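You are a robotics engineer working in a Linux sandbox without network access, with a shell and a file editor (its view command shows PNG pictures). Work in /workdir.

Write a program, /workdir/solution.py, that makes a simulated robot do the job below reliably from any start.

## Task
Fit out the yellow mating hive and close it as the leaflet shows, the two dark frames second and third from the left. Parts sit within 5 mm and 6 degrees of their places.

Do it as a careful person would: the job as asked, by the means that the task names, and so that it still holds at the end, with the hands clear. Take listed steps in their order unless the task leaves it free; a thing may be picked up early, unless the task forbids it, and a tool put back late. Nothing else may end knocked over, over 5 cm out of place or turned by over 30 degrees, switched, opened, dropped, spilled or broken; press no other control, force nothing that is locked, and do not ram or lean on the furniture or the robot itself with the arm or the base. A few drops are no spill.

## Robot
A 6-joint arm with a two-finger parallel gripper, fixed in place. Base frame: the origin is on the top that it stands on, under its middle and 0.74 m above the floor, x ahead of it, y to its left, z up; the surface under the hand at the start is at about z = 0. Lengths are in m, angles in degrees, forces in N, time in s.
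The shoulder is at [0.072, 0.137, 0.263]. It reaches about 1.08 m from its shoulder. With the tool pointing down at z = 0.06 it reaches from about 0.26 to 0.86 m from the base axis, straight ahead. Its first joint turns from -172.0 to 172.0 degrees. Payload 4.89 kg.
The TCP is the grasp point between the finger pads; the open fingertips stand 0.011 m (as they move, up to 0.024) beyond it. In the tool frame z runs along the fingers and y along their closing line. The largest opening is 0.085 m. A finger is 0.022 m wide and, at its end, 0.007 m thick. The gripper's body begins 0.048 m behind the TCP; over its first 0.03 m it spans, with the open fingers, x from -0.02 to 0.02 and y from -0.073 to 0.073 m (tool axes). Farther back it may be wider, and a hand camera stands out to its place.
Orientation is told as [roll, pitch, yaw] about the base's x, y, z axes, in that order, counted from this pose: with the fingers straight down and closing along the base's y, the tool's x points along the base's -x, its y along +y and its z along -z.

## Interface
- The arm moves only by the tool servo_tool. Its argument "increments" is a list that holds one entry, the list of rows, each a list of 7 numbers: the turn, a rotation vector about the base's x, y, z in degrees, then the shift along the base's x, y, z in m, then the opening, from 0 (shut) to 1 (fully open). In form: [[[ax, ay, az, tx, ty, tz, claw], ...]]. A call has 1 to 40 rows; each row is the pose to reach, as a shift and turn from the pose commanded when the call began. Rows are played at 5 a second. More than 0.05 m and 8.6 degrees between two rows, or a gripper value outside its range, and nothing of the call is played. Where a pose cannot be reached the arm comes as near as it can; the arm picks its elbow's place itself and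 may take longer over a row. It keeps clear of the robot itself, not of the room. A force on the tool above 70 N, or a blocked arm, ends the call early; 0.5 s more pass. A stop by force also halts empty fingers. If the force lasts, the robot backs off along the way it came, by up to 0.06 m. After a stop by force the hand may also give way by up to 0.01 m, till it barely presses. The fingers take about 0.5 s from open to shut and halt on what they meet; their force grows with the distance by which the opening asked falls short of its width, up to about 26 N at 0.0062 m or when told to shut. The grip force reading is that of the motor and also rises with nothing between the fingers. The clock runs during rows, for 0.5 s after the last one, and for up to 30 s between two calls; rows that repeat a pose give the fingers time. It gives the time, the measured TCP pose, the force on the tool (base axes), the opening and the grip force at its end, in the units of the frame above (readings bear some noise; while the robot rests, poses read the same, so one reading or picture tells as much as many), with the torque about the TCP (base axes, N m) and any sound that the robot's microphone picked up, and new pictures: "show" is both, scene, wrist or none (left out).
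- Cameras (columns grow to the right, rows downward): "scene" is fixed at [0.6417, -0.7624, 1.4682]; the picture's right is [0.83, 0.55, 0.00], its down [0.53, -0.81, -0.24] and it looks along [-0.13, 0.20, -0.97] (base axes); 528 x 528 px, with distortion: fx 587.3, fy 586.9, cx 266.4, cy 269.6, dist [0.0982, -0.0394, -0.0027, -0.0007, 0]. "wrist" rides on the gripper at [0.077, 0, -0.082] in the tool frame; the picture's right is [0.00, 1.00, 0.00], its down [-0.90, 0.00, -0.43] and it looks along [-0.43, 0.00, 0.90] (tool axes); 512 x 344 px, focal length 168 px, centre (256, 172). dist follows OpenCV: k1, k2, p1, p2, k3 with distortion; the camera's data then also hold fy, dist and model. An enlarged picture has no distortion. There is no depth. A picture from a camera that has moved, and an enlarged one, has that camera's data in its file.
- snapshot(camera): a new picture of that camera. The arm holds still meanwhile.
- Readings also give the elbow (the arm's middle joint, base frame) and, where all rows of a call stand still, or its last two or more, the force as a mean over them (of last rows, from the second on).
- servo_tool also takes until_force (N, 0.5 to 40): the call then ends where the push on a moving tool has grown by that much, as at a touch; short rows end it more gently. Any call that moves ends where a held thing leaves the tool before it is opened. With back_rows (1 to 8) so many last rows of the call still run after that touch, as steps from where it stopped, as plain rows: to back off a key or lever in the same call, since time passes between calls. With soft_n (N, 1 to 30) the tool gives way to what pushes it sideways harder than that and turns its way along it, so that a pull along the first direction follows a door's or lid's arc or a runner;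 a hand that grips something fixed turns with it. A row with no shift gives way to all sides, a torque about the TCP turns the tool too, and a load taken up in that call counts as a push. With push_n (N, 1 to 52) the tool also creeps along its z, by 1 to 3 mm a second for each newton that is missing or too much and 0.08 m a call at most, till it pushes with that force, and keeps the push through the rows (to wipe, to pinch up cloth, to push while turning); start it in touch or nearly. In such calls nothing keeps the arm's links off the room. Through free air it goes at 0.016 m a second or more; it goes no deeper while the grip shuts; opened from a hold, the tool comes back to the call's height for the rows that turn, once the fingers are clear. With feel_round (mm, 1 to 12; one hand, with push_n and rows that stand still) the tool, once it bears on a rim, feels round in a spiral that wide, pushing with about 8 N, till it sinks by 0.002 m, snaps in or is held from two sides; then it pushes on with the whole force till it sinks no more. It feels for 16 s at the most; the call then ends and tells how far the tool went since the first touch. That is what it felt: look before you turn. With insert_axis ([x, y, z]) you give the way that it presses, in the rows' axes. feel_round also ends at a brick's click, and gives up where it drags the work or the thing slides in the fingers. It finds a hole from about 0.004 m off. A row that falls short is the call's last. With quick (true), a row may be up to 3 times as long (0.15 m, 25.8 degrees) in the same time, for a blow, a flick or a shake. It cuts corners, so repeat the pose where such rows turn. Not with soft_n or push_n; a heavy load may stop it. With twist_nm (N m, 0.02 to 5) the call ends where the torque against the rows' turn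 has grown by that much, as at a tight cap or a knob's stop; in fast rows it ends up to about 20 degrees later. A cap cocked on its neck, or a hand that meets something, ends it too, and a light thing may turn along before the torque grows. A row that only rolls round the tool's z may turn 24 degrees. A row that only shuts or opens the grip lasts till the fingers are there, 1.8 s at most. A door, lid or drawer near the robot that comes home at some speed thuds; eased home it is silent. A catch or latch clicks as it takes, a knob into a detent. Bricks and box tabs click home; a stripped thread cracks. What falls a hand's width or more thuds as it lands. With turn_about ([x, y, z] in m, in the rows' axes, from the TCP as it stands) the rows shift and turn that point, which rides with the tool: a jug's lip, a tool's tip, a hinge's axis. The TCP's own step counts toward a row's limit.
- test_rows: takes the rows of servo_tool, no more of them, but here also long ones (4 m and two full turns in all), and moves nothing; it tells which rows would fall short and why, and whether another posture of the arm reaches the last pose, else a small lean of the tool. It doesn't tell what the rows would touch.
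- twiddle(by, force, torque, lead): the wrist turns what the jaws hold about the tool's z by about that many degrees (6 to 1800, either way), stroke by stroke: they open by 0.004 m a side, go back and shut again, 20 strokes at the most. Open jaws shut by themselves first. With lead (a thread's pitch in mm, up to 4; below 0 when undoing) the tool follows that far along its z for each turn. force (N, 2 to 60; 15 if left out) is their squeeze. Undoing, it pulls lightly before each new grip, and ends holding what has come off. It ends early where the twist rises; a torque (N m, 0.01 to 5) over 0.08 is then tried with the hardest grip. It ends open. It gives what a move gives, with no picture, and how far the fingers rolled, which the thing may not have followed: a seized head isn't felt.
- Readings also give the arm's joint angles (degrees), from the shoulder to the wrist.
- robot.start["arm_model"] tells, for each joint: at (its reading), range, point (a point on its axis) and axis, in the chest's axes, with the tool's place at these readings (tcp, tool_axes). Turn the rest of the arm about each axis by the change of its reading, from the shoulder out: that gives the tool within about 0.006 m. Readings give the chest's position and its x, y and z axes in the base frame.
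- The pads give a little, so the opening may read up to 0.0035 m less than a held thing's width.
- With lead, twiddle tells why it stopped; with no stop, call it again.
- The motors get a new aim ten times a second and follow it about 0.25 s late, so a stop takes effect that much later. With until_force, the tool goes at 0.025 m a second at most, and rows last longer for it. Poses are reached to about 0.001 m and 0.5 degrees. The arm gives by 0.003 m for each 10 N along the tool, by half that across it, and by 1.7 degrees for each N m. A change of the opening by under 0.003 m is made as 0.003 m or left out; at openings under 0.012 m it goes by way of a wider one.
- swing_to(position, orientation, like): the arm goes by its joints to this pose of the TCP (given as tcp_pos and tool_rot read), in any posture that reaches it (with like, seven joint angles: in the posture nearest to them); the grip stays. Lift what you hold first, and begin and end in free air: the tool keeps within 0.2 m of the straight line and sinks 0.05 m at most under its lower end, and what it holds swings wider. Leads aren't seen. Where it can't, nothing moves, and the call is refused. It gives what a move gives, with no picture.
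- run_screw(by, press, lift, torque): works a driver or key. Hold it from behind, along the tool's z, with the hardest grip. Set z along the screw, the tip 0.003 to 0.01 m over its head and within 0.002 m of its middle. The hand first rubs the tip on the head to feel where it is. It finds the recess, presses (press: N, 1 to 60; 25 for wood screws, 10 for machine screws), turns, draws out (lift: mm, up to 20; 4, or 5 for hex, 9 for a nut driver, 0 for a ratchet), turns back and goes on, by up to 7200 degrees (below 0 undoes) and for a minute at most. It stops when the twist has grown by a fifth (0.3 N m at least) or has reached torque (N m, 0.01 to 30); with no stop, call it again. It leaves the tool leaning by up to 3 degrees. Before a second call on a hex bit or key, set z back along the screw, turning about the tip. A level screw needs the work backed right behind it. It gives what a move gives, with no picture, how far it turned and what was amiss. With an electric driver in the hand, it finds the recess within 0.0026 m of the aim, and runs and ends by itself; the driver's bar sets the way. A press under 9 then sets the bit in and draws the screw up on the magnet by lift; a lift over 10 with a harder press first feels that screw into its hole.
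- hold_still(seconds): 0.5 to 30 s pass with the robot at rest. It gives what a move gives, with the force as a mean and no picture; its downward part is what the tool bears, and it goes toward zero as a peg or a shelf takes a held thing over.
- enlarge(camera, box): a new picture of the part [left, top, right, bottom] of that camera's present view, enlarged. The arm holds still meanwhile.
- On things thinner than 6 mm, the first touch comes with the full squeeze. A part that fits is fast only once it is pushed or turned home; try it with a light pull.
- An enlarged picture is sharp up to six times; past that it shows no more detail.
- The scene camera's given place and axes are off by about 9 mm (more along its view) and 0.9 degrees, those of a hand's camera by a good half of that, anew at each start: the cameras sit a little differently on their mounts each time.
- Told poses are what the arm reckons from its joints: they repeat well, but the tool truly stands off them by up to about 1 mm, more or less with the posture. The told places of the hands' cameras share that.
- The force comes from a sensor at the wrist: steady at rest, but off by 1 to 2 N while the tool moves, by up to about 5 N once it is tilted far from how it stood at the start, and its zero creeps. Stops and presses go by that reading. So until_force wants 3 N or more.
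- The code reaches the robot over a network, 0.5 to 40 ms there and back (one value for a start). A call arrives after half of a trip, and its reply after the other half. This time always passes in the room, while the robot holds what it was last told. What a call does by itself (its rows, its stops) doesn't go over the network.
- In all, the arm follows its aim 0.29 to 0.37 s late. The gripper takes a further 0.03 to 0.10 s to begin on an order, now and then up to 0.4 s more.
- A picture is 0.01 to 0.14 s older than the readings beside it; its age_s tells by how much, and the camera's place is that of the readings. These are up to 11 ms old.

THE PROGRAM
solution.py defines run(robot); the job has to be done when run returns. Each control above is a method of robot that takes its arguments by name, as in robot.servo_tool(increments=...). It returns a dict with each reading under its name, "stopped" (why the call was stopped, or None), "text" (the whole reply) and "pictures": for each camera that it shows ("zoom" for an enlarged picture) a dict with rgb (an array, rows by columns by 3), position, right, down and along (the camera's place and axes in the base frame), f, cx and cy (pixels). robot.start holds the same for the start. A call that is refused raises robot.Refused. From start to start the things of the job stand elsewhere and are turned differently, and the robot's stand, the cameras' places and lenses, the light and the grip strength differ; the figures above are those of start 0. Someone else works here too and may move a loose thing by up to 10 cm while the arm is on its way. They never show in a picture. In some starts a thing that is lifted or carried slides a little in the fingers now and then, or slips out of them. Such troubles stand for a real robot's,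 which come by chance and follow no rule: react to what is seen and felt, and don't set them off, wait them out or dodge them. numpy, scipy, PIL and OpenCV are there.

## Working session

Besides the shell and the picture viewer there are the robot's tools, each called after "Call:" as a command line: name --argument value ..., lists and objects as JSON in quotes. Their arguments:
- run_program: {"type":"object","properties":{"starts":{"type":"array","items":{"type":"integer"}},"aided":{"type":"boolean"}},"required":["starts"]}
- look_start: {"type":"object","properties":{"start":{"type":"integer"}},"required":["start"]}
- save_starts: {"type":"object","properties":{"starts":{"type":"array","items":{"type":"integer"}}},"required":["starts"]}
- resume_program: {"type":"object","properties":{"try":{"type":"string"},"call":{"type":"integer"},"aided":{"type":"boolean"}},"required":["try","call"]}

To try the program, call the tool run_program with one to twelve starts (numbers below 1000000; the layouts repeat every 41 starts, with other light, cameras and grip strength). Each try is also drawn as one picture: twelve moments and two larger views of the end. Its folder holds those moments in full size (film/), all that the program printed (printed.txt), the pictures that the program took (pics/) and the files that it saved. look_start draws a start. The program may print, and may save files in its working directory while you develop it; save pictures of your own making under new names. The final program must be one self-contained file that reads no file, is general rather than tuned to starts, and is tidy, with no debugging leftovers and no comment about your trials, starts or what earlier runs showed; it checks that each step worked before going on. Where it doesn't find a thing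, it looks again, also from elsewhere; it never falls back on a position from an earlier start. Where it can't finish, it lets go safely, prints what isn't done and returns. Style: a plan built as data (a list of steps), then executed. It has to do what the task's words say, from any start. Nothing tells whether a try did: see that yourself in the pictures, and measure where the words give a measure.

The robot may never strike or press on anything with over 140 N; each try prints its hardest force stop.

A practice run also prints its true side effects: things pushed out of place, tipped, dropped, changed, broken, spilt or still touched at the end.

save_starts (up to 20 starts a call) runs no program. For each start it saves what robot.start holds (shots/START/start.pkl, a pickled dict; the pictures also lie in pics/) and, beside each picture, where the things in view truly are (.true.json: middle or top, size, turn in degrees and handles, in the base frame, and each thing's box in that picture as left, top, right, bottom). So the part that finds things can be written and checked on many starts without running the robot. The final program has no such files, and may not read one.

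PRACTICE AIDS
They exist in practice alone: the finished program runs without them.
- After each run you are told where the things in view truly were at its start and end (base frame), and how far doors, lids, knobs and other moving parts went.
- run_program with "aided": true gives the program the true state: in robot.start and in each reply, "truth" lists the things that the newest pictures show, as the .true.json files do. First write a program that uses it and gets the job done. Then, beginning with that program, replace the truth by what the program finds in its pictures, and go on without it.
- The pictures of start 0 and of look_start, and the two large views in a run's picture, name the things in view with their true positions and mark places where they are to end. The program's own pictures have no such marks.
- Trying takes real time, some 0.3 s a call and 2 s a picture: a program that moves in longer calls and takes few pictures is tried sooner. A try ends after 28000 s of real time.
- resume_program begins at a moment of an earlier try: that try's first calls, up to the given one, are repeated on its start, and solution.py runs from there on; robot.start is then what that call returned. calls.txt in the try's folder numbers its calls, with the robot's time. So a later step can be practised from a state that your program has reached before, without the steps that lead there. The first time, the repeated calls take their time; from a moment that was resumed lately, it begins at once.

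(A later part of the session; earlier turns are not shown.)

```bash
cd /workdir && cat src/j_find.py src/l_hands.py
```

```text
# ---------------------------------------------------------------- finding the things

SURE, FAIR = 0.8, 0.55
LEDGES = (0.04, 0.07, 0.1, 0.125)
TABLE_QUARTERS = [(0.3, 0.3, 0.1), (0.7, 0.2, 0.0), (0.7, -0.25, 0.0), (0.3, -0.3, 0.0)]


def best_of(matches):
    return max(matches, key=lambda match: match.quality, default=Match(None, 0.0))


def preferred(likely, unlikely, factor):
    """The likely match, unless the other is better by that factor."""
    return unlikely if unlikely.quality > factor * likely.quality else likely


def judge(bench, thing, pose, views, reach, level=False):
    """Fit a thing from a first guess. A good match has a quality near 1; wrong colours lower it."""
    shape = thing.looks
    others = bench.bodies(thing, *bench.riders(thing))
    if thing.name in FURNISHINGS or thing.seat is not None or len(views) < 2:
        lift, tilt = 0.3, 0.1
    elif level:
        middle = apply(pose, shape.middle)
        lift, tilt, pose = 3, 0.02, shift(*middle) @ turn("z", heading(pose[:3, 0])) @ shift(*-shape.middle)
    else:
        lift, tilt = 3, 10 if shape is SLIDE or angle_between(pose[:3, 2], UP) > 4 else 1.5
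    match = fit(shape, pose, views, (reach / MM, reach / MM, lift, tilt, tilt, 8), reach, others)
    return Match(match.pose, match.quality / thing.kind.plain * min(1, cover(shape, match.pose, views, others) / 0.55))


def fallen_attitudes(kind):
    tilts = (25, 55, 90) + (-25, -55, -90) * (kind.turns == 1)
    return tuple(turn(axis, tilt) for axis in ("x" if kind.turns > 2 else "xy") for tilt in tilts) + (turn("x", 180),)


def plausible(bench, thing, pose):
    """Whether a thing in this pose keeps out of the others, and rests on something."""
    if thing is bench.hive:
        return True
    bodies, lowest = bench.bodies(thing), apply(pose, thing.shape.corners)[:, 2].min()
    if any(overlap(thing.shape, pose, *body) for body in bodies if body[0] not in (TRAY, RACK, CROWN)):
        return False
    return -0.012 < lowest < thing.kind.floor + 0.015 or any(gap(thing.shape, pose, *body) < 0.007 for body in bodies)


def seek(bench, thing, views, centre, span, fallen):
    """The best match of a thing within `span` of `centre`; if `fallen`, in any attitude and on top of others too."""
    kind, filled = thing.kind, bench.riders(thing)
    attitudes, floors = kind.attitudes + fallen_attitudes(kind) * fallen, (kind.floor,) + LEDGES * (fallen and span < 0.4)
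    most = 4 + 2 * kind.count + len(attitudes) + 3 * (len(floors) - 1) + 4 * (span > 0.4)
    guesses = [guess for shape in [thing.looks] + [SHEET] * (thing is bench.leaflet)
               for guess in search(shape, attitudes, views, centre, span, floors, most)
               if not filled or angle_between(guess[:3, 0], thing.pose[:3, 0]) < 90]

    def trial(guess):
        pose, quality = judge(bench, thing, guess, views, np.clip(thing.shape.radius / 8, 0.006, 0.02))
        return Match(pose, quality if plausible(bench, thing, pose) else min(quality, 1) * 0.4)

    matches = sorted(map(trial, guesses), key=lambda match: -match.quality)
    mirrors = UPRIGHT + kind.mirrors * (not filled and (fallen or kind.turns == 1))
    return best_of(matches + [trial(match.pose @ mirror) for match in matches[:2 + fallen] for mirror in mirrors])


def recognise(bench, thing, views, centre=None, span=0.13, fallen=False):
    """Find a thing in the views, where it was or within `span` of `centre`. Tells whether it was found."""
    if not views:
        return False
    match = best_of([] if thing.pose is None else [judge(bench, thing, thing.pose, views, 0.005)])
    for anyhow in (False, True)[:1 + fallen]:
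        if match.quality < SURE:
            other = seek(bench, thing, views, thing.middle if centre is None else centre, span, anyhow)
            match = preferred(match, other, 1.15 if match.quality > FAIR else 1)
    if match.quality < FAIR:
        return False
    tilt = angle_between(match.pose[:3, 2], UP)
    if tilt > 8 and len(views) > 1:
        match = best_of([match] + [judge(bench, thing, match.pose @ mirror, views, 0.004) for mirror in thing.kind.mirrors])
    elif 0.3 < tilt < 8 and thing.shape is not SLIDE:
        match = preferred(judge(bench, thing, match.pose, views, 0.004, level=True), match, 1.15)
    bench.settle(thing, handiest(thing, match.pose) if tilt > 30 else match.pose)
    return True


def handiest(thing, pose):
    """Of the poses that a fallen part looks the same in, the one that its grips are laid out for."""
    if thing.kind.turns > 2:
        return pose @ turn("z", heading(pose[2, :2]) - 90)
    if thing.shape is CANDY:
        foot = (pose if thing.pose is None else thing.pose)[:3, 3]
        return min(pose, pose @ CANDY_FLIP, key=lambda twin: np.linalg.norm(twin[:3, 3] - foot) + 3 * twin[2, 3])
    return pose


def find_rack(bench, views):
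    """Place the rack, which is hard to see, by the things that hang in it."""
    rack, hung = bench.first("frame rack"), [thing for thing in bench.known() if thing.name in HANGING]
    rack.pose = None
    guesses = [shift(*thing.middle[:2]) @ turn("z", heading(thing.pose[:3, 0]) + side) @ shift(-notch * MM)
               for thing in hung[:1] for side in (0, 180) for notch in RACK_NOTCHES]
    held = [sum(abs(apply(inverse(guess), thing.middle)[0]) < 0.125 for thing in hung) for guess in guesses]
    rack.pose = best_of([judge(bench, rack, guess, views, 0.003)
                         for guess, count in zip(guesses, held) if count == max(held)]).pose


def spot_in_table(bench, thing, views):
    """Search the views for a thing by its neighbour, or else all over the table."""
    neighbour = bench.first(thing.kind.near) if thing.kind.near else None
    if thing.shape is RACK:
        find_rack(bench, views)
    elif neighbour not in bench.known() or not recognise(bench, thing, views, neighbour.middle, 0.3):
        recognise(bench, thing, views, (0.5, 0.0), 0.65)


def area(centre, span):
    return np.array(list(itertools.product(*((middle - span, middle + span) for middle in centre[:2]), (0, 0.1))))


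def locate(bench, thing, count=2):
    """Look at a thing closely. If it is not where it was, look round there, and then all over the table."""
    subject = [thing, *bench.riders(thing)]
    fallen = thing.name not in FURNISHINGS
    start = next((one.middle for one in (thing, bench.first(thing.kind.near or "hive")) if one.pose is not None), None)
    for centre, span, extra in ((start, 0, 0), (start, 0.14, 1), (start, 0.28, 1), ((0.55, 0.0), 0.5, 2)):
        if centre is None or (thing.pose is None and not span):
            continue
        if span:
            views = bench.look_at(area(centre, span), count + extra, subject)
            if not recognise(bench, thing, views, centre, span + 0.08, fallen):
                continue
        for _ in range(2):
            before = thing.middle
            views = bench.look_at(thing.corners(0.015), count + extra, subject)
            if not recognise(bench, thing, views, fallen=fallen and bool(span or thing.tried_grips)):
                break
            if np.linalg.norm(thing.middle - before) < 0.02:
                return views
    raise Trouble(f"the {thing.name} was not found")


def look_round(bench, thing):
    """See anew where the loose parts beside a thing are."""
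    beside = [other for other in bench.loose() if other is not thing and np.linalg.norm(other.middle - thing.middle) < 0.16]
    if beside:
        views = bench.look_at(np.vstack([other.corners(0.02) for other in beside]), 3, beside)
        for other in beside:
            recognise(bench, other, views, fallen=True)


def calibrate(bench, views=()):
    """Learn how the camera sits on its mount: from the open finger pads, and from views of the hive."""
    blend = copy.copy(bench.wide_views[0])
    blend.rgb, blend.blurs = np.median([view.rgb for view in bench.wide_views], axis=0), {}
    (_, tool), *blend.foreground = blend.foreground
    for reach in (0.008, 0.003):
        bench.camera.certainty = Camera.AS_MOUNTED
        fit(OPEN_PADS, tool, [blend], [0.05] * 6, reach, calibrate=True)
    if views:
        pose = shift(z=HIVE_LIFT - bench.hive.pose[2, 3]) @ bench.hive.pose
        match = fit(HIVE, pose, views, (10, 10, 0.3, 0.05, 0.05, 4), 0.006, bench.bodies(bench.hive), calibrate=True)
        bench.settle(bench.hive, match.pose)


def survey(bench):
    """Look over the table from high up. The base stays still, as its shoulder might sweep the leaflet."""
    arm = bench.arm
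    ready = arm.pose.copy()
    ready[:3, 3] = apply(shift(*HUB) @ turn("z", arm.joints[0]), (0.42, SIDE_STEP, 0.21))
    arm.move(ready, 0.15)
    arm.straighten_wrist()
    for stations in (((0.40, 0.6), (0.58, 0.45)), ((0.5, 0.55), (0.3, 0.5))):
        for order, station in zip((1, -1), stations):
            bench.wide_views += [bench.overlook(*station, np.array(target)) for target in TABLE_QUARTERS[::order]]
        spot_things(bench)
        if bench.hive.pose is not None and bench.leaflet.pose is not None:
            return
    if bench.hive.pose is None:
        locate(bench, bench.hive)


def spot_things(bench):
    """Find in the wide views what shows in them; the frames are left for a closer look."""
    bench.camera.balance(bench.wide_views)
    calibrate(bench)
    for thing in bench.things:
        if thing.pose is None and thing.name not in ("dark frame", "pale frame"):
            spot_in_table(bench, thing, bench.wide_views)
        if thing is bench.hive and thing.pose is not None:
            calibrate(bench, bench.wide_views)


def take_stock(bench):
    """Look closely at the hive and at both boards."""
    views = bench.look_at(bench.hive.corners(0.02), 4, [bench.hive])
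    if not recognise(bench, bench.hive, views):
        views = locate(bench, bench.hive, 4)
    bench.camera.balance(views + bench.wide_views)
    calibrate(bench, views + bench.wide_views[::2])
    for names in (("crown board", "parts board", "feeder", "candy block", "queen cage", "entrance slide", "cork"),
                  ("roof", "excluder", "frame rack", "pale frame", "dark frame")):
        group = [thing for name in names for thing in bench.things if thing.name == name]
        known = [thing.corners(0.03) for thing in group if thing.pose is not None and thing.shape is not TRAY]
        views = bench.look_at(np.vstack(known), 3, group) if known else []
        for thing in group:
            if thing.pose is None or thing.shape is RACK or not recognise(bench, thing, views):
                thing.pose = None
                spot_in_table(bench, thing, views)
    for thing in bench.things:
        if thing.pose is None and thing.name not in FURNISHINGS:
            locate(bench, thing)
    find_rack(bench, views + bench.wide_views)
    for thing in bench.loose():
        thing.home = thing.pose


# ---------------------------------------------------------------- taking and setting down

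TOUCH = 4.0
NUDGES = [(0, 0), (0, 0), (2.5, 0), (-2.5, 0), (0, 2), (0, -2), (5, 0), (-5, 0)]  # mm, across and along the closing line


def go_to(bench, tool):
    joints = joints_for(tool)
    if joints is None or not bench.travel(joints):
        raise Trouble("no free way was found for the arm")


def holds(bench, width):
    return max(width - 0.005, 0.001) < bench.arm.width < width + 0.003


def take(bench, thing, transfer):
    """Look once more from just above, reach in by feel, shut the fingers and lift."""
    arm, grip, planned = bench.arm, transfer.grip, thing.pose
    arm.opening = transfer.opening
    thing.tried_grips.append((planned @ grip.pose)[:3, 2])
    go_to(bench, backed_off(planned @ grip.pose)[-1])
    if not recognise(bench, thing, [bench.picture(thing.corners(0.03))]):
        raise Trouble(f"the {thing.name} is not where it was")
    distance, angle = thing.error(planned)
    if distance > 0.006 or angle > 6:
        thing.tried_grips.pop()
        raise Trouble(f"the {thing.name} has moved")
    tool = nearest_twin(thing, thing.pose, planned) @ grip.pose
    if arm.follow(backed_off(tool)[::-4], 0.022, until_force=TOUCH) and np.linalg.norm((arm.pose - tool)[:3, 3]) > 0.003:
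        raise Trouble(f"the hand met something on its way to the {thing.name}")
    arm.set_fingers(0)
    if not holds(bench, grip.width):
        raise Trouble(f"the fingers missed the {thing.name}")
    bench.load, bench.load_pose, bench.load_width = thing, inverse(grip.pose), grip.width
    if arm.move(shift(z=transfer.rise) @ arm.pose, 0.022, until_force=12) or not holds(bench, grip.width):
        raise Trouble(f"the {thing.name} did not come up")


def nearest_twin(thing, pose, like):
    """The pose, turned as near to `like` as the thing's symmetry allows."""
    if thing.kind.turns > 2:
        return pose @ turn("z", heading((inverse(pose) @ like)[:3, 0]))
    return min(thing.twins(pose), key=lambda twin: np.linalg.norm(rotation_between(twin, like)))


def study_load(bench, views):
    """See how the part sits between the fingers. It may have slid down; a swing is believed only if it is plain."""
    tool, load, others = bench.arm.pose, bench.load, bench.bodies()
    down = -UP @ tool[:3, :3]
    pivot = tool @ shift(z=fingertip(bench.load_width) - 0.005) @ turn("y", heading(down[[2, 0]]))

    def trial(slide, swing, leeway, reach):
        guess = pivot @ turn("y", swing) @ shift(z=slide) @ inverse(pivot) @ tool @ bench.load_pose
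        pose, quality = fit(load.shape, guess, views, leeway, reach, others, pivot)
        return Match(pose, quality / load.kind.plain)

    best, *slid = [trial(slide, 0, (0.3, 0.3, 0.6, 0.1, 0.1, 0.1), 0.002) for slide in (0, 0.004, 0.008)]
    best = preferred(best, best_of(slid), 1.1)
    if best.quality < SURE:
        swung = [trial(slide, swing, (1, 0.5, 2, 0.1, 2, 0.1), 0.005) for slide in (0, 0.006) for swing in (-8, 8, -20, 20)]
        best = preferred(best, best_of(swung), 1.4)
    if best.quality > 0.3:
        bench.load_pose = inverse(tool) @ best.pose


def line_up(bench, spot):
    """Hold the load over the spot, and see both in the same pictures."""
    arm, load = bench.arm, bench.load
    for _ in range(4):
        hover = spot.poses()[0] @ inverse(bench.load_pose)
        go_to(bench, vantage(bench, hover, spot.base))
        here = apply(arm.pose @ bench.load_pose, load.shape.corners)
        views = [bench.picture(np.vstack([here, apply(spot.poses()[-1], load.shape.corners)]))]
        if spot.base is not None:
            views.append(bench.picture(bench.hive.corners(0.01)))
        study_load(bench, views)
        if spot.base is not None:
            if not recognise(bench, bench.hive, views):
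                raise Trouble("the hive is not where it was")
            if spot.base is not bench.hive:
                spot.base.pose = judge(bench, spot.base, spot.base.pose, views, 0.002).pose
        better = spot.poses()[0] @ inverse(bench.load_pose)
        if np.linalg.norm((better - hover)[:3, 3]) < 0.006 and np.linalg.norm(rotation_between(better, hover)) < 4:
            return
    raise Trouble(f"the {load.name} could not be lined up")


def vantage(bench, hover, base):
    """The hover pose, or one beside it if the load would hide what it is to go on."""
    if base is None or bench.load.shape.radius < 0.1:
        return hover
    room = Room(bench.bodies())
    options = [shift(z=0.06) @ shift(*(side * unit(hover[:3, 1] * [1, 1, 0]) - back * unit(hover[:3, 3] * [1, 1, 0]))) @ hover
               for back in (0, 0.1) for side in (-0.14, 0.14)]
    return next((tool for tool in options if joints_for(tool) is not None
                 and room.clearance(joints_for(tool), bench.carried()) > 0.02), hover)


def set_down(bench, transfer, nudges=NUDGES):
    """Lower the load by feel till it sits on its spot; where it catches, lift it and line it up anew."""
    arm, thing, spot = bench.arm, bench.load, transfer.spot
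    for nudge in nudges:
        line_up(bench, spot)
        grip = Grip(inverse(bench.load_pose), bench.load_width, 0)
        cost, drop = place_cost(bench, Room(bench.bodies()), grip, spot)
        if cost == np.inf and np.linalg.norm((grip.pose - transfer.grip.pose)[:3, 3]) > 0.003:
            raise Trouble(f"the {thing.name} has shifted too far in the hand")
        drop = drop if cost < np.inf else transfer.drop
        tools = [pose @ grip.pose for pose in spot.poses(drop)]
        aside = apply(turn("z", heading(tools[-1][:3, 1]) - 90), (*nudge, 0)) * MM
        tools = [shift(*aside) @ tool for tool in tools[:-1]] + [shift(*aside / 2) @ tools[-1]]
        if np.linalg.norm((arm.pose - tools[0])[:3, 3]) > 0.012:
            go_to(bench, tools[0])
        stopped = (arm.follow([*tools[:-1], shift(z=0.006) @ tools[-1]], 0.012, until_force=TOUCH)
                   or arm.move(shift(z=0 if drop else -0.003) @ tools[-1], 0.006, until_force=TOUCH))
        if not holds(bench, bench.load_width):
            raise Trouble(f"the {thing.name} slipped out")
        if not stopped or arm.pose[2, 3] - tools[-1][2, 3] < 0.003:
            let_go(bench)
            thing.pose = spot.poses()[-1]
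            return
        arm.follow([tool for tool in tools[::-1] if tool[2, 3] > arm.pose[2, 3]] or tools[:1], 0.03)
    raise Trouble(f"the {thing.name} would not go into its place")


def let_go(bench):
    arm = bench.arm
    bench.load.pose, bench.load = arm.pose @ bench.load_pose, None
    arm.set_fingers(bench.load_width + LET_GO)
    back_away(bench)


def back_away(bench):
    """Draw the hand back along its fingers, or upward where that is out of reach."""
    arm = bench.arm
    ways = [backed_off(arm.pose)[-1], shift(z=STAND_OFF) @ arm.pose, shift(z=STAND_OFF / 2) @ arm.pose]
    arm.move(next((tool for tool in ways if joints_for(tool) is not None), arm.pose), 0.025, until_force=8)


def put_aside(bench):
    """Set the load down where it came from or at another safe place; failing that, lower it by feel where it is."""
    arm, thing = bench.arm, bench.load
    room, grip = Room(bench.bodies()), Grip(inverse(bench.load_pose), bench.load_width, 0)
    spots = [Spot(None, thing.pose, [(0, 0, 100)])] + rests(bench, thing) + free_spots(bench, thing, thing.kind.lying, 2)
    rated = ((spot, *place_cost(bench, room, grip, spot)) for spot in spots)
    for spot, cost, drop in itertools.islice((option for option in rated if option[1] < 6), 3):
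        with contextlib.suppress(Trouble):
            return set_down(bench, Transfer(cost, grip, None, None, spot, drop), NUDGES[:2])
        if not holds(bench, bench.load_width):
            return None
    arm.move(shift(z=-apply(arm.pose @ bench.load_pose, thing.shape.corners)[:, 2].min()) @ arm.pose, 0.015, until_force=TOUCH)
    return let_go(bench)


def recover(bench):
    """After trouble: put down what is still held, note where it fell if it is not, and get the hand clear."""
    arm = bench.arm
    if bench.load is not None and holds(bench, bench.load_width):
        put_aside(bench)
    if bench.load is not None:
        thing, pose = bench.load, arm.pose @ bench.load_pose
        thing.pose, bench.load = shift(z=thing.kind.floor - apply(pose, thing.shape.corners)[:, 2].min()) @ pose, None
    elif arm.opening < arm.width:
        arm.set_fingers(arm.width + LET_GO)
    if Room(bench.bodies()).clearance(arm.joints, bench.carried()) < 0.02:
        back_away(bench)


def sits_well(bench, thing, spot, tolerance):
    """Check in the pictures that a part that was let go is on its spot, within so many mm and degrees."""
    views = [bench.picture(thing.corners(0.03))]
    for last in (False, True):
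        match = judge(bench, thing, spot.poses()[-1], views, 0.004)
        thing.pose = match.pose
        distance, angle = thing.error(spot.poses()[-1])
        if match.quality > (0.4 if last else 0.65) and distance < tolerance * MM and angle < tolerance + 1:
            found = inverse(spot.poses()[-1]) @ nearest_twin(thing, match.pose, spot.poses()[-1])
            thing.pose = spot.poses()[-1] @ shift(*found[:2, 3]) @ turn("z", heading(found[:3, 0]))
            return True
        if not last:
            views += bench.look_at(np.vstack([thing.corners(), bench.hive.corners()]), 2, bench.things, views)
            recognise(bench, bench.hive, views[1:])
    return False


def mend(bench):
    """Look the hive over, and put back the parts that have been knocked out of their places."""
    views = locate(bench, bench.hive, 3)
    for thing in bench.riders(bench.hive):
        if thing.name not in TAKERS or not recognise(bench, thing, views, span=0.04):
            continue
        distance, angle = thing.error(thing.spot.poses()[-1])
        if distance < 0.005 and angle < 5:
            bench.seat(thing, thing.spot)
            continue
        print(f"The {thing.name} has been knocked out of its place.")
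        knocked = [(one, one.spot) for one in [thing] + [one for one in bench.riders(bench.hive) if one.spot.base is thing]]
        for one, _ in knocked:
            bench.seat(one, None)
        for one, spot in knocked:
            bring(bench, one, spot)
        return


def bring(bench, thing, spot):
    """Bring a part to its spot in the hive, trying again after trouble."""
    troubles = []
    for _ in range(9):
        try:
            if troubles:
                look_round(bench, thing)
            locate(bench, thing, 2 + (thing.shape is SLIDE))
            if troubles:
                mend(bench)
            if thing.error(spot.poses()[-1])[0] < 0.006 and sits_well(bench, thing, spot, min(5, 3 + len(troubles))):
                return bench.seat(thing, spot)
            carried, transfer = next_transfer(bench, thing, spot)
            if carried is not thing:
                locate(bench, carried)
            take(bench, carried, transfer)
            set_down(bench, transfer)
            if carried is thing and transfer.spot.way is spot.way and sits_well(bench, thing, spot, 4):
                return bench.seat(thing, spot)
        except Trouble as trouble:
            recover(bench)
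            troubles.append(str(trouble))
            if troubles.count(str(trouble)) == 3:
                raise
            print(f"Trying again: {trouble}.")
    raise Trouble(f"the {thing.name} does not stay in its place")


def install(bench, name, base, pose, way, fall=0):
    """Bring the handiest part of that name to its place."""
    spot = Spot(bench.first(base), pose, way, fall)
    loose = [thing for thing in bench.loose() if thing.name == name]
    costs = [getattr(len(loose) > 1 and best_transfer(bench, one, one.pose, [spot]), "cost", np.inf) for one in loose]
    bring(bench, loose[np.argmin(costs)], spot)
```

```bash
cd /workdir && cat src/d_shapes.py src/e_sight.py src/f_search.py
```

```text
# ---------------------------------------------------------------- what the things look like

NOTCHES = [-97.1 + 31.06 * i for i in range(5)]
EXCLUDER_NOTCH, FEEDER_X, ENTRANCE_X = 56.1, 91.0, -35.0
FLOOR_Z, RIM_Z, SPACER_Z, LEDGE_Z = 12.0, 98.0, 104.3, 110.6
BIG_HOLE_X, SMALL_HOLE_X = 90.0, -50.6


def hive_solids():
    """The hive body: x runs to the right for someone who faces the entrance, y away from them."""
    solids = [box("pale", (-125, 125), (-62.4, 62.4), (0, FLOOR_Z)),
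              box("pale", (ENTRANCE_X - 50, ENTRANCE_X + 50), (-100, -62.4), (0, FLOOR_Z))]
    stops = [-113] + [x + side for x in NOTCHES for side in (-8.8, 8.8)]
    stops += [EXCLUDER_NOTCH - 6.8, EXCLUDER_NOTCH + 6.8, 113]
    for sign in (-1, 1):
        wall = sign * 52.1, sign * 62.4
        solids.append(box("yellow", (-115, 115), wall, (FLOOR_Z, RIM_Z)))
        solids.append(box("yellow", (sign * 115, sign * 125), (-62.4, 62.4), (FLOOR_Z, LEDGE_Z)))
        lip = [(121.1, LEDGE_Z), (125, LEDGE_Z), (125, 117.8), (123.9, 117.8), (121.1, 114)]
        solids.append(prism("yellow", "y", (-62.4, 62.4), [(sign * x, z) for x, z in lip]))
        post = [(58.5, RIM_Z), (62.4, RIM_Z), (62.4, 117.8), (61.5, 117.8), (58.5, 114)]
        solids += [prism("yellow", "x", xs, [(sign * y, z) for y, z in post]) for xs in both(110, 121.1)]
        for a, b in zip(stops[::2], stops[1::2]):
            solids.append(prism("pale", "y", wall, [(a, RIM_Z), (b, RIM_Z), (b, 101), (b - 3, SPACER_Z),
                                                    (a + 3, SPACER_Z), (a, 101)]))
        guide = [(25.8, FLOOR_Z), (32.1, FLOOR_Z), (32.1, 48.3), (28.3, 48.3), (25.8, 45.5)]
        solids.append(prism("pale", "y", (-73.5, -62.4), [(ENTRANCE_X + sign * x, z) for x, z in guide]))
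        solids.append(prism("pale", "x", (ENTRANCE_X + sign * 19, ENTRANCE_X + sign * 25.8),
                            [(-73.5, FLOOR_Z), (-69.4, FLOOR_Z), (-69.4, 45.5), (-72, 48.3), (-73.5, 48.3)]))
    colour, disc = drum("cloth", [(40, -62.9), (40, -62.4)], 60.2, 53, sides=16)
    return solids + [(colour, disc[:, [0, 2, 1]])]


def sheet_solids():
    """The leaflet's sheet, in strips; it leans back by 30 degrees."""
    face = np.linspace((-96.8, 2.8), (53.3, 265.4), 4)
    return [prism("white", "x", (-210, 210), [a, b, b + (2.9, -1.6), a + (2.9, -1.6)]) for a, b in zip(face, face[1:])]


RACK_NOTCHES = [-112.5 + 45 * i for i in range(6)]


def rack_solids():
    solids = [box("dark", (-149, 149), (-249, 71), (0, 8))]
    for ys in both(51.5, 62):
        solids.append(box("dark", (-134, 134), ys, (79, 92)))
        solids += [box("dark", (x - 13.5, x + 13.5), ys, (92, 99)) for x in range(-90, 91, 45)]
        solids += [box("dark", xs, ys, (8, 99)) for xs in both(120, 134)]
    return solids


HIVE = Shape(hive_solids())
SHEET = Shape(sheet_solids())
LEAFLET = Shape(sheet_solids() + [box("white", (-210, 210), (-95, 96), (0, 4))]
                + [prism("white", "x", xs, [(-93, 4), (96, 4), (26, 213)]) for xs in both(124, 127)])
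RACK = Shape(rack_solids())
TRAY = Shape([box("dark", (-149, 149), (-159.6, 159.6), (0, 8)), drum("dark", [(26, 8), (26, 53.5)], 35.5, 119, 16),
              drum("black", [(13, 53.5), (13, 53.6)], 35.5, 119, 16)]
             + [box("dark", (16, 75), (25 + a, 25 + b), (8, 25)) for a, b in both(3, 8.8)])
BASIN = Shape([box("white", (-140, 140), (-105, 105), (0, 5)), drum("cloth", [(150, 5), (130, 50)], sides=8)]
              + [box("white", (-145, 145), ys, (5, 98)) for ys in both(105, 111)]
              + [box("white", xs, (-105, 105), (5, 98)) for xs in both(140, 146)])
STAND = Shape([box("black", (-140, 153), (-217, 137), (65, 100)), drum("black", [(260, 0), (260, 70)], sides=12),
               drum("black", [(180, 100), (150, 330)], 60, 0, 12)])
POST = Shape([drum("black", [(52, 100), (52, 1100)], -88, -170, 12)])
FIXTURES = [(POST, np.eye(4)), (STAND, np.eye(4))]
UPPER_LIMB = Shape([drum("white", [(120, -490), (120, 65)], 0, 138, 8), box("black", (-60, 60), (0, 205), (-485, -365))])
SLIDE = Shape([box("red", (-25, 25), (-4.8, 0), (9.4, 50)), box("red", (-7.5, 7.5), (-27.7, -4.8), (34.3, 50))]
              + [prism("red", "y", (-4.8, 0), [(k * 6, 9.4), (k * 25, 9.4), (k * 25, 1.5), (k * 23.5, 0), (k * 6, 0)])
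                 for k in (-1, 1)])
FEEDER = Shape([box("green", (-20.5, 20.5), (-50, 50), (0, 3)), box("green", (-17.5, 17.5), (-5, 5), (3, 96))]
               + [box("green", xs, (-50, 50), (3, 60)) for xs in both(17.5, 20.5)]
               + [box("green", (-17.5, 17.5), ys, (3, 60)) for ys in both(47, 50)])
CANDY = Shape([box("white", (-14.2, 14.2), (-16.7, 16.7), (0, 89.7))])
EXCLUDER = Shape([box("blue", (-6, 6), (-60, 60), (82, 94)), box("blue", (-1.5, 1.5), (-50, 50), (0, 82))])
PALE_FRAME = Shape([box("pale", (-8, 8), (-60, 60), (76, 88)), box("pale", (-6, 6), (-49, 49), (0, 6)),
                    box("wax", (-3, 3), (-43, 43), (6, 76))] + [box("pale", (-6, 6), ys, (6, 76)) for ys in both(43, 49)])
DARK_FRAME = Shape([box("brown", (-8, 8), (-60, 60), (76, 88)), box("comb", (-6, 6), (-49, 49), (0, 76))])
CROWN = Shape([box("pale", (-120, 120), (-57.5, 57.5), (0, 8)), box("brown", (-20, 34), (-8, 8), (8, 22)),
               drum("dark", [(24, -0.05), (24, 8.05)], BIG_HOLE_X, sides=16),
               drum("dark", [(14, -0.05), (14, 8.05)], SMALL_HOLE_X, sides=16)])
CORK = Shape([drum("cork", [(32, 6), (32, 19.5), (29.5, 21)]), drum("cork", [(21, 0), (22, 6)])])
CAGE = Shape([drum("orange", [(22, 44), (22, 56.5), (19, 58)]), drum("orange", [(12, 0), (12, 44)], sides=16)])
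ROOF = Shape([box("pine", (-134, 134), (-71.5, 71.5), (42, 47)), box("pale", (-93, 93), (-9, 9), (47, 62))]
             + [box("pine", xs, (-71.5, 71.5), (0, 42)) for xs in both(129, 134)]
             + [box("pine", (-129, 129), ys, (0, 42)) for ys in both(66.5, 71.5)])

FULL_OPENING = 0.085


def fingertip(opening):
    """How far the fingertips stand beyond the TCP: they swing forward as they shut."""
    return np.sqrt(0.0571 ** 2 - (opening / 2 - 0.005) ** 2) - 0.0323


@lru_cache(maxsize=None)
def hand_shape(opening_mm):
    half, tip = opening_mm / 2, fingertip(opening_mm * MM) / MM
    solids = [box("black", (-30, 30), (-38, 38), (-100, -64)), drum("black", [(80, -150), (80, -100)], sides=12),
              box("black", (40, 100), (-45, 45), (-120, -80))]
    for sign in (-1, 1):
        for width, outline in (
                (11, [(half, tip), (half + 7, tip), (half + 8, tip - 37.5), (half, tip - 37.5)]),
                (11, [(half + 7, tip - 8), (half + 12.5, tip - 10), (half + 30, tip - 50), (half + 1, tip - 50)]),
                (19.5, [(half + 2, tip - 41), (half + 14, tip - 41), (20, -82), (6, -76)]),
                (14, [(half + 29, tip - 48), (half + 16, tip - 52), (30, -92), (66 + half / 6, -92), (66 + half / 6, -70)])):
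            solids.append(prism("black", "x", (-width, width), [(sign * y, z) for y, z in outline]))
    return Shape(solids)


def hand(opening):
    return hand_shape(round(opening / MM))


PAD_FACE = [(-11, -26.9), (11, -26.9), (11, 8.6), (9, 10.6), (-9, 10.6), (-11, 8.6)]
OPEN_PADS = Shape([prism(colour, "y", ys, PAD_FACE) for colour, span in (("black", (42.65, 43.9)), ("blue", (43.9, 50.1)))
                   for ys in both(*span)])


# ---------------------------------------------------------------- matching solids to pictures

class Camera:
    """What is learnt about the wrist camera: how it sits on its mount, and its colour cast."""

    AS_MOUNTED = np.diag(np.array([6 * MM] * 3 + [0.008] * 3) ** -2.0)

    def __init__(self, picture):
        self.size, self.focal = np.array(picture["rgb"].shape[1::-1]), picture["f"]
        self.correction, self.certainty, self.palette = np.zeros(6), self.AS_MOUNTED, None

    def balance(self, views):
        """Learn the colour cast from the table top in these views."""
        ground = np.array([(r * np.cos(a), r * np.sin(a), 0) for r in np.arange(0.3, 0.95, 0.015)
                           for a in np.radians(np.arange(-80, 30, 1.5))])
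        samples = [view.sample(view.project(ground)[None], 1)[0, view.frames(view.project(ground))] for view in views]
        self.palette = make_palette(white_balance(np.vstack(samples)))

    def chances(self, rgb, colours):
        """The chance that each pixel shows the colour of that number."""
        code = np.clip(rgb, 0, 255).astype(np.int32) >> 2
        return self.palette[code[..., 0] << 12 | code[..., 1] << 6 | code[..., 2], colours]


class View:
    """A picture, with the place it was taken from and the hand (and its load) in the foreground."""

    def __init__(self, picture, camera, foreground):
        self.camera, self.foreground, self.rgb = camera, foreground, picture["rgb"]
        self.focal, self.centre = picture["f"], np.array([picture["cx"], picture["cy"]]) - 0.5
        self.size = np.array(self.rgb.shape[1::-1])
        self.mount = shift(*picture["position"])
        axes = np.column_stack([picture[axis] for axis in ("right", "down", "along")])
        self.mount[:3, :3] = Rotation.from_matrix(axes).as_matrix()
        self.blurs = {}

    @property
    def pose(self):
        return self.mount @ twist(self.camera.correction)

    def in_front_of(self, shape):
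        return [body for body in self.foreground if body[0] is not shape]

    def project(self, points):
        local = apply(inverse(self.pose), points)
        return self.centre + self.focal * local[..., :2] / np.maximum(local[..., 2:], 1e-4)

    def frames(self, pixels, margin=3):
        return ((pixels > margin) & (pixels < self.size - 1 - margin)).all(-1)

    @cached_property
    def free_range(self):
        """For blocks of 8 by 8 pixels: how far the view is free of the foreground."""
        columns, rows = np.meshgrid(*(np.arange(0, size, 8) + 3.5 for size in self.size))
        rays = unit(np.column_stack([(np.column_stack([columns.ravel(), rows.ravel()]) - self.centre) / self.focal,
                                     np.ones(rows.size)]))
        eyes = [(shape, inverse(pose) @ self.pose) for shape, pose in self.foreground]
        ranges = np.min([shape.cast(eye[:3, 3], rays @ eye[:3, :3].T)[0] for shape, eye in eyes], axis=0)
        return minimum_filter(ranges.reshape(rows.shape), 3)

    def shows(self, points, pixels):
        blocks = pixels.clip(0, self.size - 1).astype(int) // 8
        ranges = np.linalg.norm(points - self.mount[:3, 3], axis=-1)
        return self.frames(pixels) & (ranges < self.free_range[blocks[..., 1], blocks[..., 0]])

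    def sample(self, pixels, blur):
        blur = round(max(blur, 0.6), 1)
        if blur not in self.blurs:
            self.blurs[blur] = cv2.GaussianBlur(self.rgb.astype(np.float32), (0, 0), blur)
        return cv2.remap(self.blurs[blur], pixels.astype(np.float32), None, cv2.INTER_CUBIC,
                         borderMode=cv2.BORDER_REPLICATE)


def unhidden(points, origin, bodies):
    """Which of the points show from `origin` past the (shape, pose) bodies."""
    free = np.ones(len(points), bool)
    ranges = np.linalg.norm(points - origin, axis=1)
    rays = unit(points - origin)
    for shape, pose in bodies:
        middle = apply(pose, shape.middle) - origin
        near = free & (np.linalg.norm(np.cross(rays, middle), axis=1) < shape.radius)
        if near.any():
            free[near] = shape.cast(apply(inverse(pose), origin), rays[near] @ pose[:3, :3])[0] > ranges[near] - MM
    return free


def visible_edges(view, shape, pose, others):
    origin = view.pose[:3, 3]
    pixel = np.linalg.norm(apply(pose, shape.middle) - origin) / view.focal
    points, across, colours = shape.outline(apply(inverse(pose), origin), max(4 * pixel, shape.radius / 40))
    keep = view.frames(view.project(apply(pose, points)))
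    keep[keep] = unhidden(apply(pose, points[keep]), origin, view.in_front_of(shape) + others)
    return points[keep], across[keep], colours[keep]


def seek_edges(view, pixels, normals, colours, width):
    """Along each normal: how far off an edge between the expected colours lies, how sure that is, and how well lit."""
    step = max(0.5, width / 4)
    offsets = step * np.arange(-14, 15)
    lines = pixels[:, None] + offsets[:, None] * normals[:, None]
    aside = 1.5 * step * normals[:, None, ::-1] * [1, -1]
    profile = sum(view.sample(lines + k * aside, 0.7 * step) for k in (-1, 0, 1)) / 3
    slope = np.linalg.norm(profile[:, 2:] - profile[:, :-2], axis=2)
    before, here, after = slope[:, 2:-4], slope[:, 3:-3], slope[:, 4:-2]
    at = offsets[4:-4] + step * np.clip(0.5 * (before - after) / np.minimum(before - 2 * here + after, -1e-6), -1, 1)
    strength = np.where((here > before) & (here >= after), here ** 2 / (here ** 2 + 7 ** 2), 0)
    reach = int(np.clip(round(2 / step), 2, 4))
    agreement = 1.0
    for side, seen in enumerate((profile[:, 4 - reach:25 - reach], profile[:, 4 + reach:25 + reach])):
        chance = view.camera.chances(seen, colours[:, [side]].clip(0) + (colours[:, [side]] < 0) * colours[:, [1 - side]])
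        agreement = agreement * np.where(colours[:, [side]] < 0, 1 - 0.75 * chance, 0.05 + 0.95 * chance)
    weights = strength * agreement * np.exp(-0.5 * (at / width) ** 2)
    light = np.clip((profile[:, 14 - reach:15 + reach].max((1, 2)) - 45) / 70, 0.08, 1)
    return (weights * at).sum(1) / (weights.sum(1) + 1e-9), weights.max(1), light


Match = namedtuple("Match", "pose quality")


def fit(shape, pose, views, leeway, reach, others=(), pivot=None, calibrate=False):
    """Move the shape till its edges lie on those in the views.

    `leeway` is how far it may be off, in three shifts (mm) and three turns along and about the axes
    of `pivot`; `reach` is how far edges are first looked for. With `calibrate`, the camera's mount
    is fitted too.
    """
    camera, others = views[0].camera, list(others)
    pivot = shift(*apply(pose, shape.middle)) if pivot is None else pivot
    axes, hinge = pivot[:3, :3], apply(inverse(pose), pivot[:3, 3])
    prior = block_diag(np.diag(np.multiply(leeway, [MM] * 3 + [np.radians(1)] * 3) ** -2.0),
                       camera.certainty * (1 if calibrate else 1e10))
    moved = np.zeros(12)
    widths = list(np.geomspace(reach, 0.4 * MM, 2 + int(2.5 * np.log(reach / (0.4 * MM))))) + [0.4 * MM]
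    for round_, width in enumerate([reach] + widths):
        if round_ % 3 == 0:
            edges = [visible_edges(view, shape, pose, others) for view in views]
        middle = apply(pose, hinge)
        normal, pull, scores = prior.copy(), -prior @ moved, [np.zeros((0, 2))]
        for view, (points, across, colours) in zip(views, edges):
            if len(points) < 4:
                continue
            points, across = apply(pose, points), across @ pose[:3, :3].T
            eye = view.pose
            pixel = np.linalg.norm(points - eye[:3, 3], axis=1).mean() / view.focal
            pixels = view.project(points)
            motion = (view.project(points + 1e-5 * across) - pixels) / 1e-5
            tangent = view.project(points + 1e-5 * np.cross(across, unit(points - eye[:3, 3]))) - pixels
            normals = unit(tangent[:, ::-1] * [1, -1])
            gain = (motion * normals).sum(1)
            normals, gain = normals * np.sign(gain)[:, None], np.abs(gain)
            offsets, sure, light = seek_edges(view, pixels, normals, colours, max(width / pixel, 1.2))
            rows = np.hstack([across @ axes, np.cross(points - middle, across) @ axes,
                              -across @ eye[:3, :3], -np.cross(points - eye[:3, 3], across) @ eye[:3, :3]])
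            noise = (0.6 * pixel) ** 2 + (0.3 * MM) ** 2 + (0.5 * width) ** 2
            weights = sure / (sure + 0.2) * min(1, 60 / len(points)) / noise
            normal += rows.T @ (rows * weights[:, None])
            pull += rows.T @ (weights * offsets / gain)
            scores.append(np.column_stack([sure * light, light])[colours[:, 0] != colours[:, 1]])
        step = np.linalg.solve(normal, pull)
        moved += step
        pose = shift(*middle) @ twist(np.concatenate([axes @ step[:3], axes @ step[3:6]])) @ shift(*-middle) @ pose
        if calibrate:
            camera.correction = camera.correction + step[6:]
            camera.certainty = np.linalg.inv(np.linalg.inv(normal)[6:, 6:])
    found, expected = np.vstack(scores).sum(0)
    return Match(pose, found / (expected + 5))


# ---------------------------------------------------------------- searching the table top

def resting(shape, attitude):
    """The pose of a shape in that attitude, with its middle over the origin and its foot at z = 0."""
    middle = apply(attitude, shape.middle)
    return shift(-middle[0], -middle[1], -apply(attitude, shape.corners)[:, 2].min()) @ attitude


def template(shape, pose, cell):
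    """Weighted points that should show a colour, and points round the outline that should not."""
    count = int(shape.radius / cell) + 3
    grid = np.mgrid[-count:count + 1, -count:count + 1, 2:3].reshape(3, -1).T * [cell, cell, shape.radius]
    eyes = [shift(*apply(pose, shape.middle)) @ turn("z", azimuth) @ turn("x", lean)
            for azimuth, lean in [(0, 0)] + [(azimuth, 30) for azimuth in range(0, 360, 60)]]
    surface = []
    for eye in eyes:
        local = inverse(pose) @ eye
        reach, face = shape.cast(apply(local, grid), np.tile(-local[:3, 2], (len(grid), 1)))
        hit = np.isfinite(reach)
        surface.append(np.column_stack([apply(eye, grid[hit]) - reach[hit, None] * eye[:3, 2], shape.colours[face[hit]]]))
    top, around = surface[0], apply(eyes[0], grid)[:, :2]
    apart = np.linalg.norm(around[:, None] - top[:, :2], axis=2)
    ring = (apart.min(1) > 1.2 * cell) & (apart.min(1) < 2.6 * cell)
    outside = np.column_stack([around[ring], top[apart[ring].argmin(1), 2:]])
    inside = top[apart[ring].min(0) < 3.7 * cell]
    groups = [np.random.default_rng(0).permutation(group)[:120] for group in (np.vstack(surface), inside, outside)]
    weights = [np.full(len(group), weight / len(group)) for group, weight in zip(groups, (0.5, 0.5, -0.7))]
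    return np.vstack(groups)[:, :3], np.vstack(groups)[:, 3].astype(int), np.concatenate(weights)


def colour_slice(views, xs, ys, height, colour):
    """The chance of a colour at each point of a level plane, as a mean over the views."""
    plane = np.stack(np.broadcast_arrays(xs[:, None], ys, height), axis=-1)
    total, count = 0.0, 0.8
    for view in views:
        pixels = view.project(plane).clip(-9, 9999)
        shows = view.shows(plane, pixels)
        total, count = total + shows * view.camera.chances(view.sample(pixels, 0.7), colour), count + shows
    return (total / count).astype(np.float32)


def search(shape, attitudes, views, centre, span, floors, most):
    """The likeliest poses of a shape that rests at one of the heights `floors`, within `span` of `centre`."""
    cell = np.clip(shape.radius / 13, 0.0025, 0.012)
    inner, margin = int(span / cell), int(shape.radius / cell) + 5
    xs, ys = (middle + cell * np.arange(-inner - margin, inner + margin + 1) for middle in centre[:2])
    layer = lru_cache(None)(lambda level, colour: colour_slice(views, xs, ys, floors[0] + level * 2 * cell, colour))
    stances = [resting(shape, attitude) for attitude in attitudes]
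    templates = [(pose, *template(shape, pose, cell)) for pose in stances]
    found = []
    for (pose, points, colours, weights), floor in itertools.product(templates, floors):
        layers = [weight * layer(level, colour) for level, colour, weight
                  in zip(np.round((points[:, 2] + floor - floors[0]) / (2 * cell)), colours, weights)]
        yaws = np.arange(0, 360, 8)
        scores = np.zeros((len(yaws), 2 * inner + 1, 2 * inner + 1), np.float32)
        for score, yaw in zip(scores, yaws):
            for image, (i, j) in zip(layers, np.round(apply(turn("z", yaw), points)[:, :2] / cell).astype(int) + margin):
                score += image[i:i + 2 * inner + 1, j:j + 2 * inner + 1]
        peaks = np.argwhere((scores == maximum_filter(scores, (7, 9, 9), mode=("wrap", "nearest", "nearest"))) & (scores > 0.06))
        found += [(scores[k, i, j], shift(xs[i + margin], ys[j + margin], floor) @ turn("z", yaws[k]) @ pose)
                  for k, i, j in peaks]
    poses = []
    for _, pose in sorted(found, key=lambda item: -item[0]):
        if len(poses) < most and all(misfit(shape, pose, other) > 1.7 * cell for other in poses):
            poses.append(pose)
    return poses


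def misfit(shape, pose, other):
    """How far the shape in one pose sticks out of itself in the other; none for a turn that it is alike in."""
    return shape.distance(apply(inverse(other) @ pose, shape.corners)).max()


def cover(shape, pose, views, others=()):
    """How far the surface of a shape has its own colours in the views, from 0 to 1."""
    chances = [np.zeros(3)]
    for view in views:
        eye = view.pose[:3, 3]
        aims = np.random.default_rng(0).uniform(shape.low, shape.high, (150, 3))
        rays = unit(aims - apply(inverse(pose), eye))
        reach, face = shape.cast(apply(inverse(pose), eye), rays)
        hit = np.isfinite(reach)
        points, colours = eye + reach[hit, None] * rays[hit] @ pose[:3, :3].T, shape.colours[face[hit]]
        keep = view.frames(view.project(points)) & unhidden(points, eye, view.in_front_of(shape) + list(others))
        if keep.any():
            chances.append(view.camera.chances(view.sample(view.project(points[keep])[None], 0.7)[0], colours[keep]))
    return np.concatenate(chances).mean()
```

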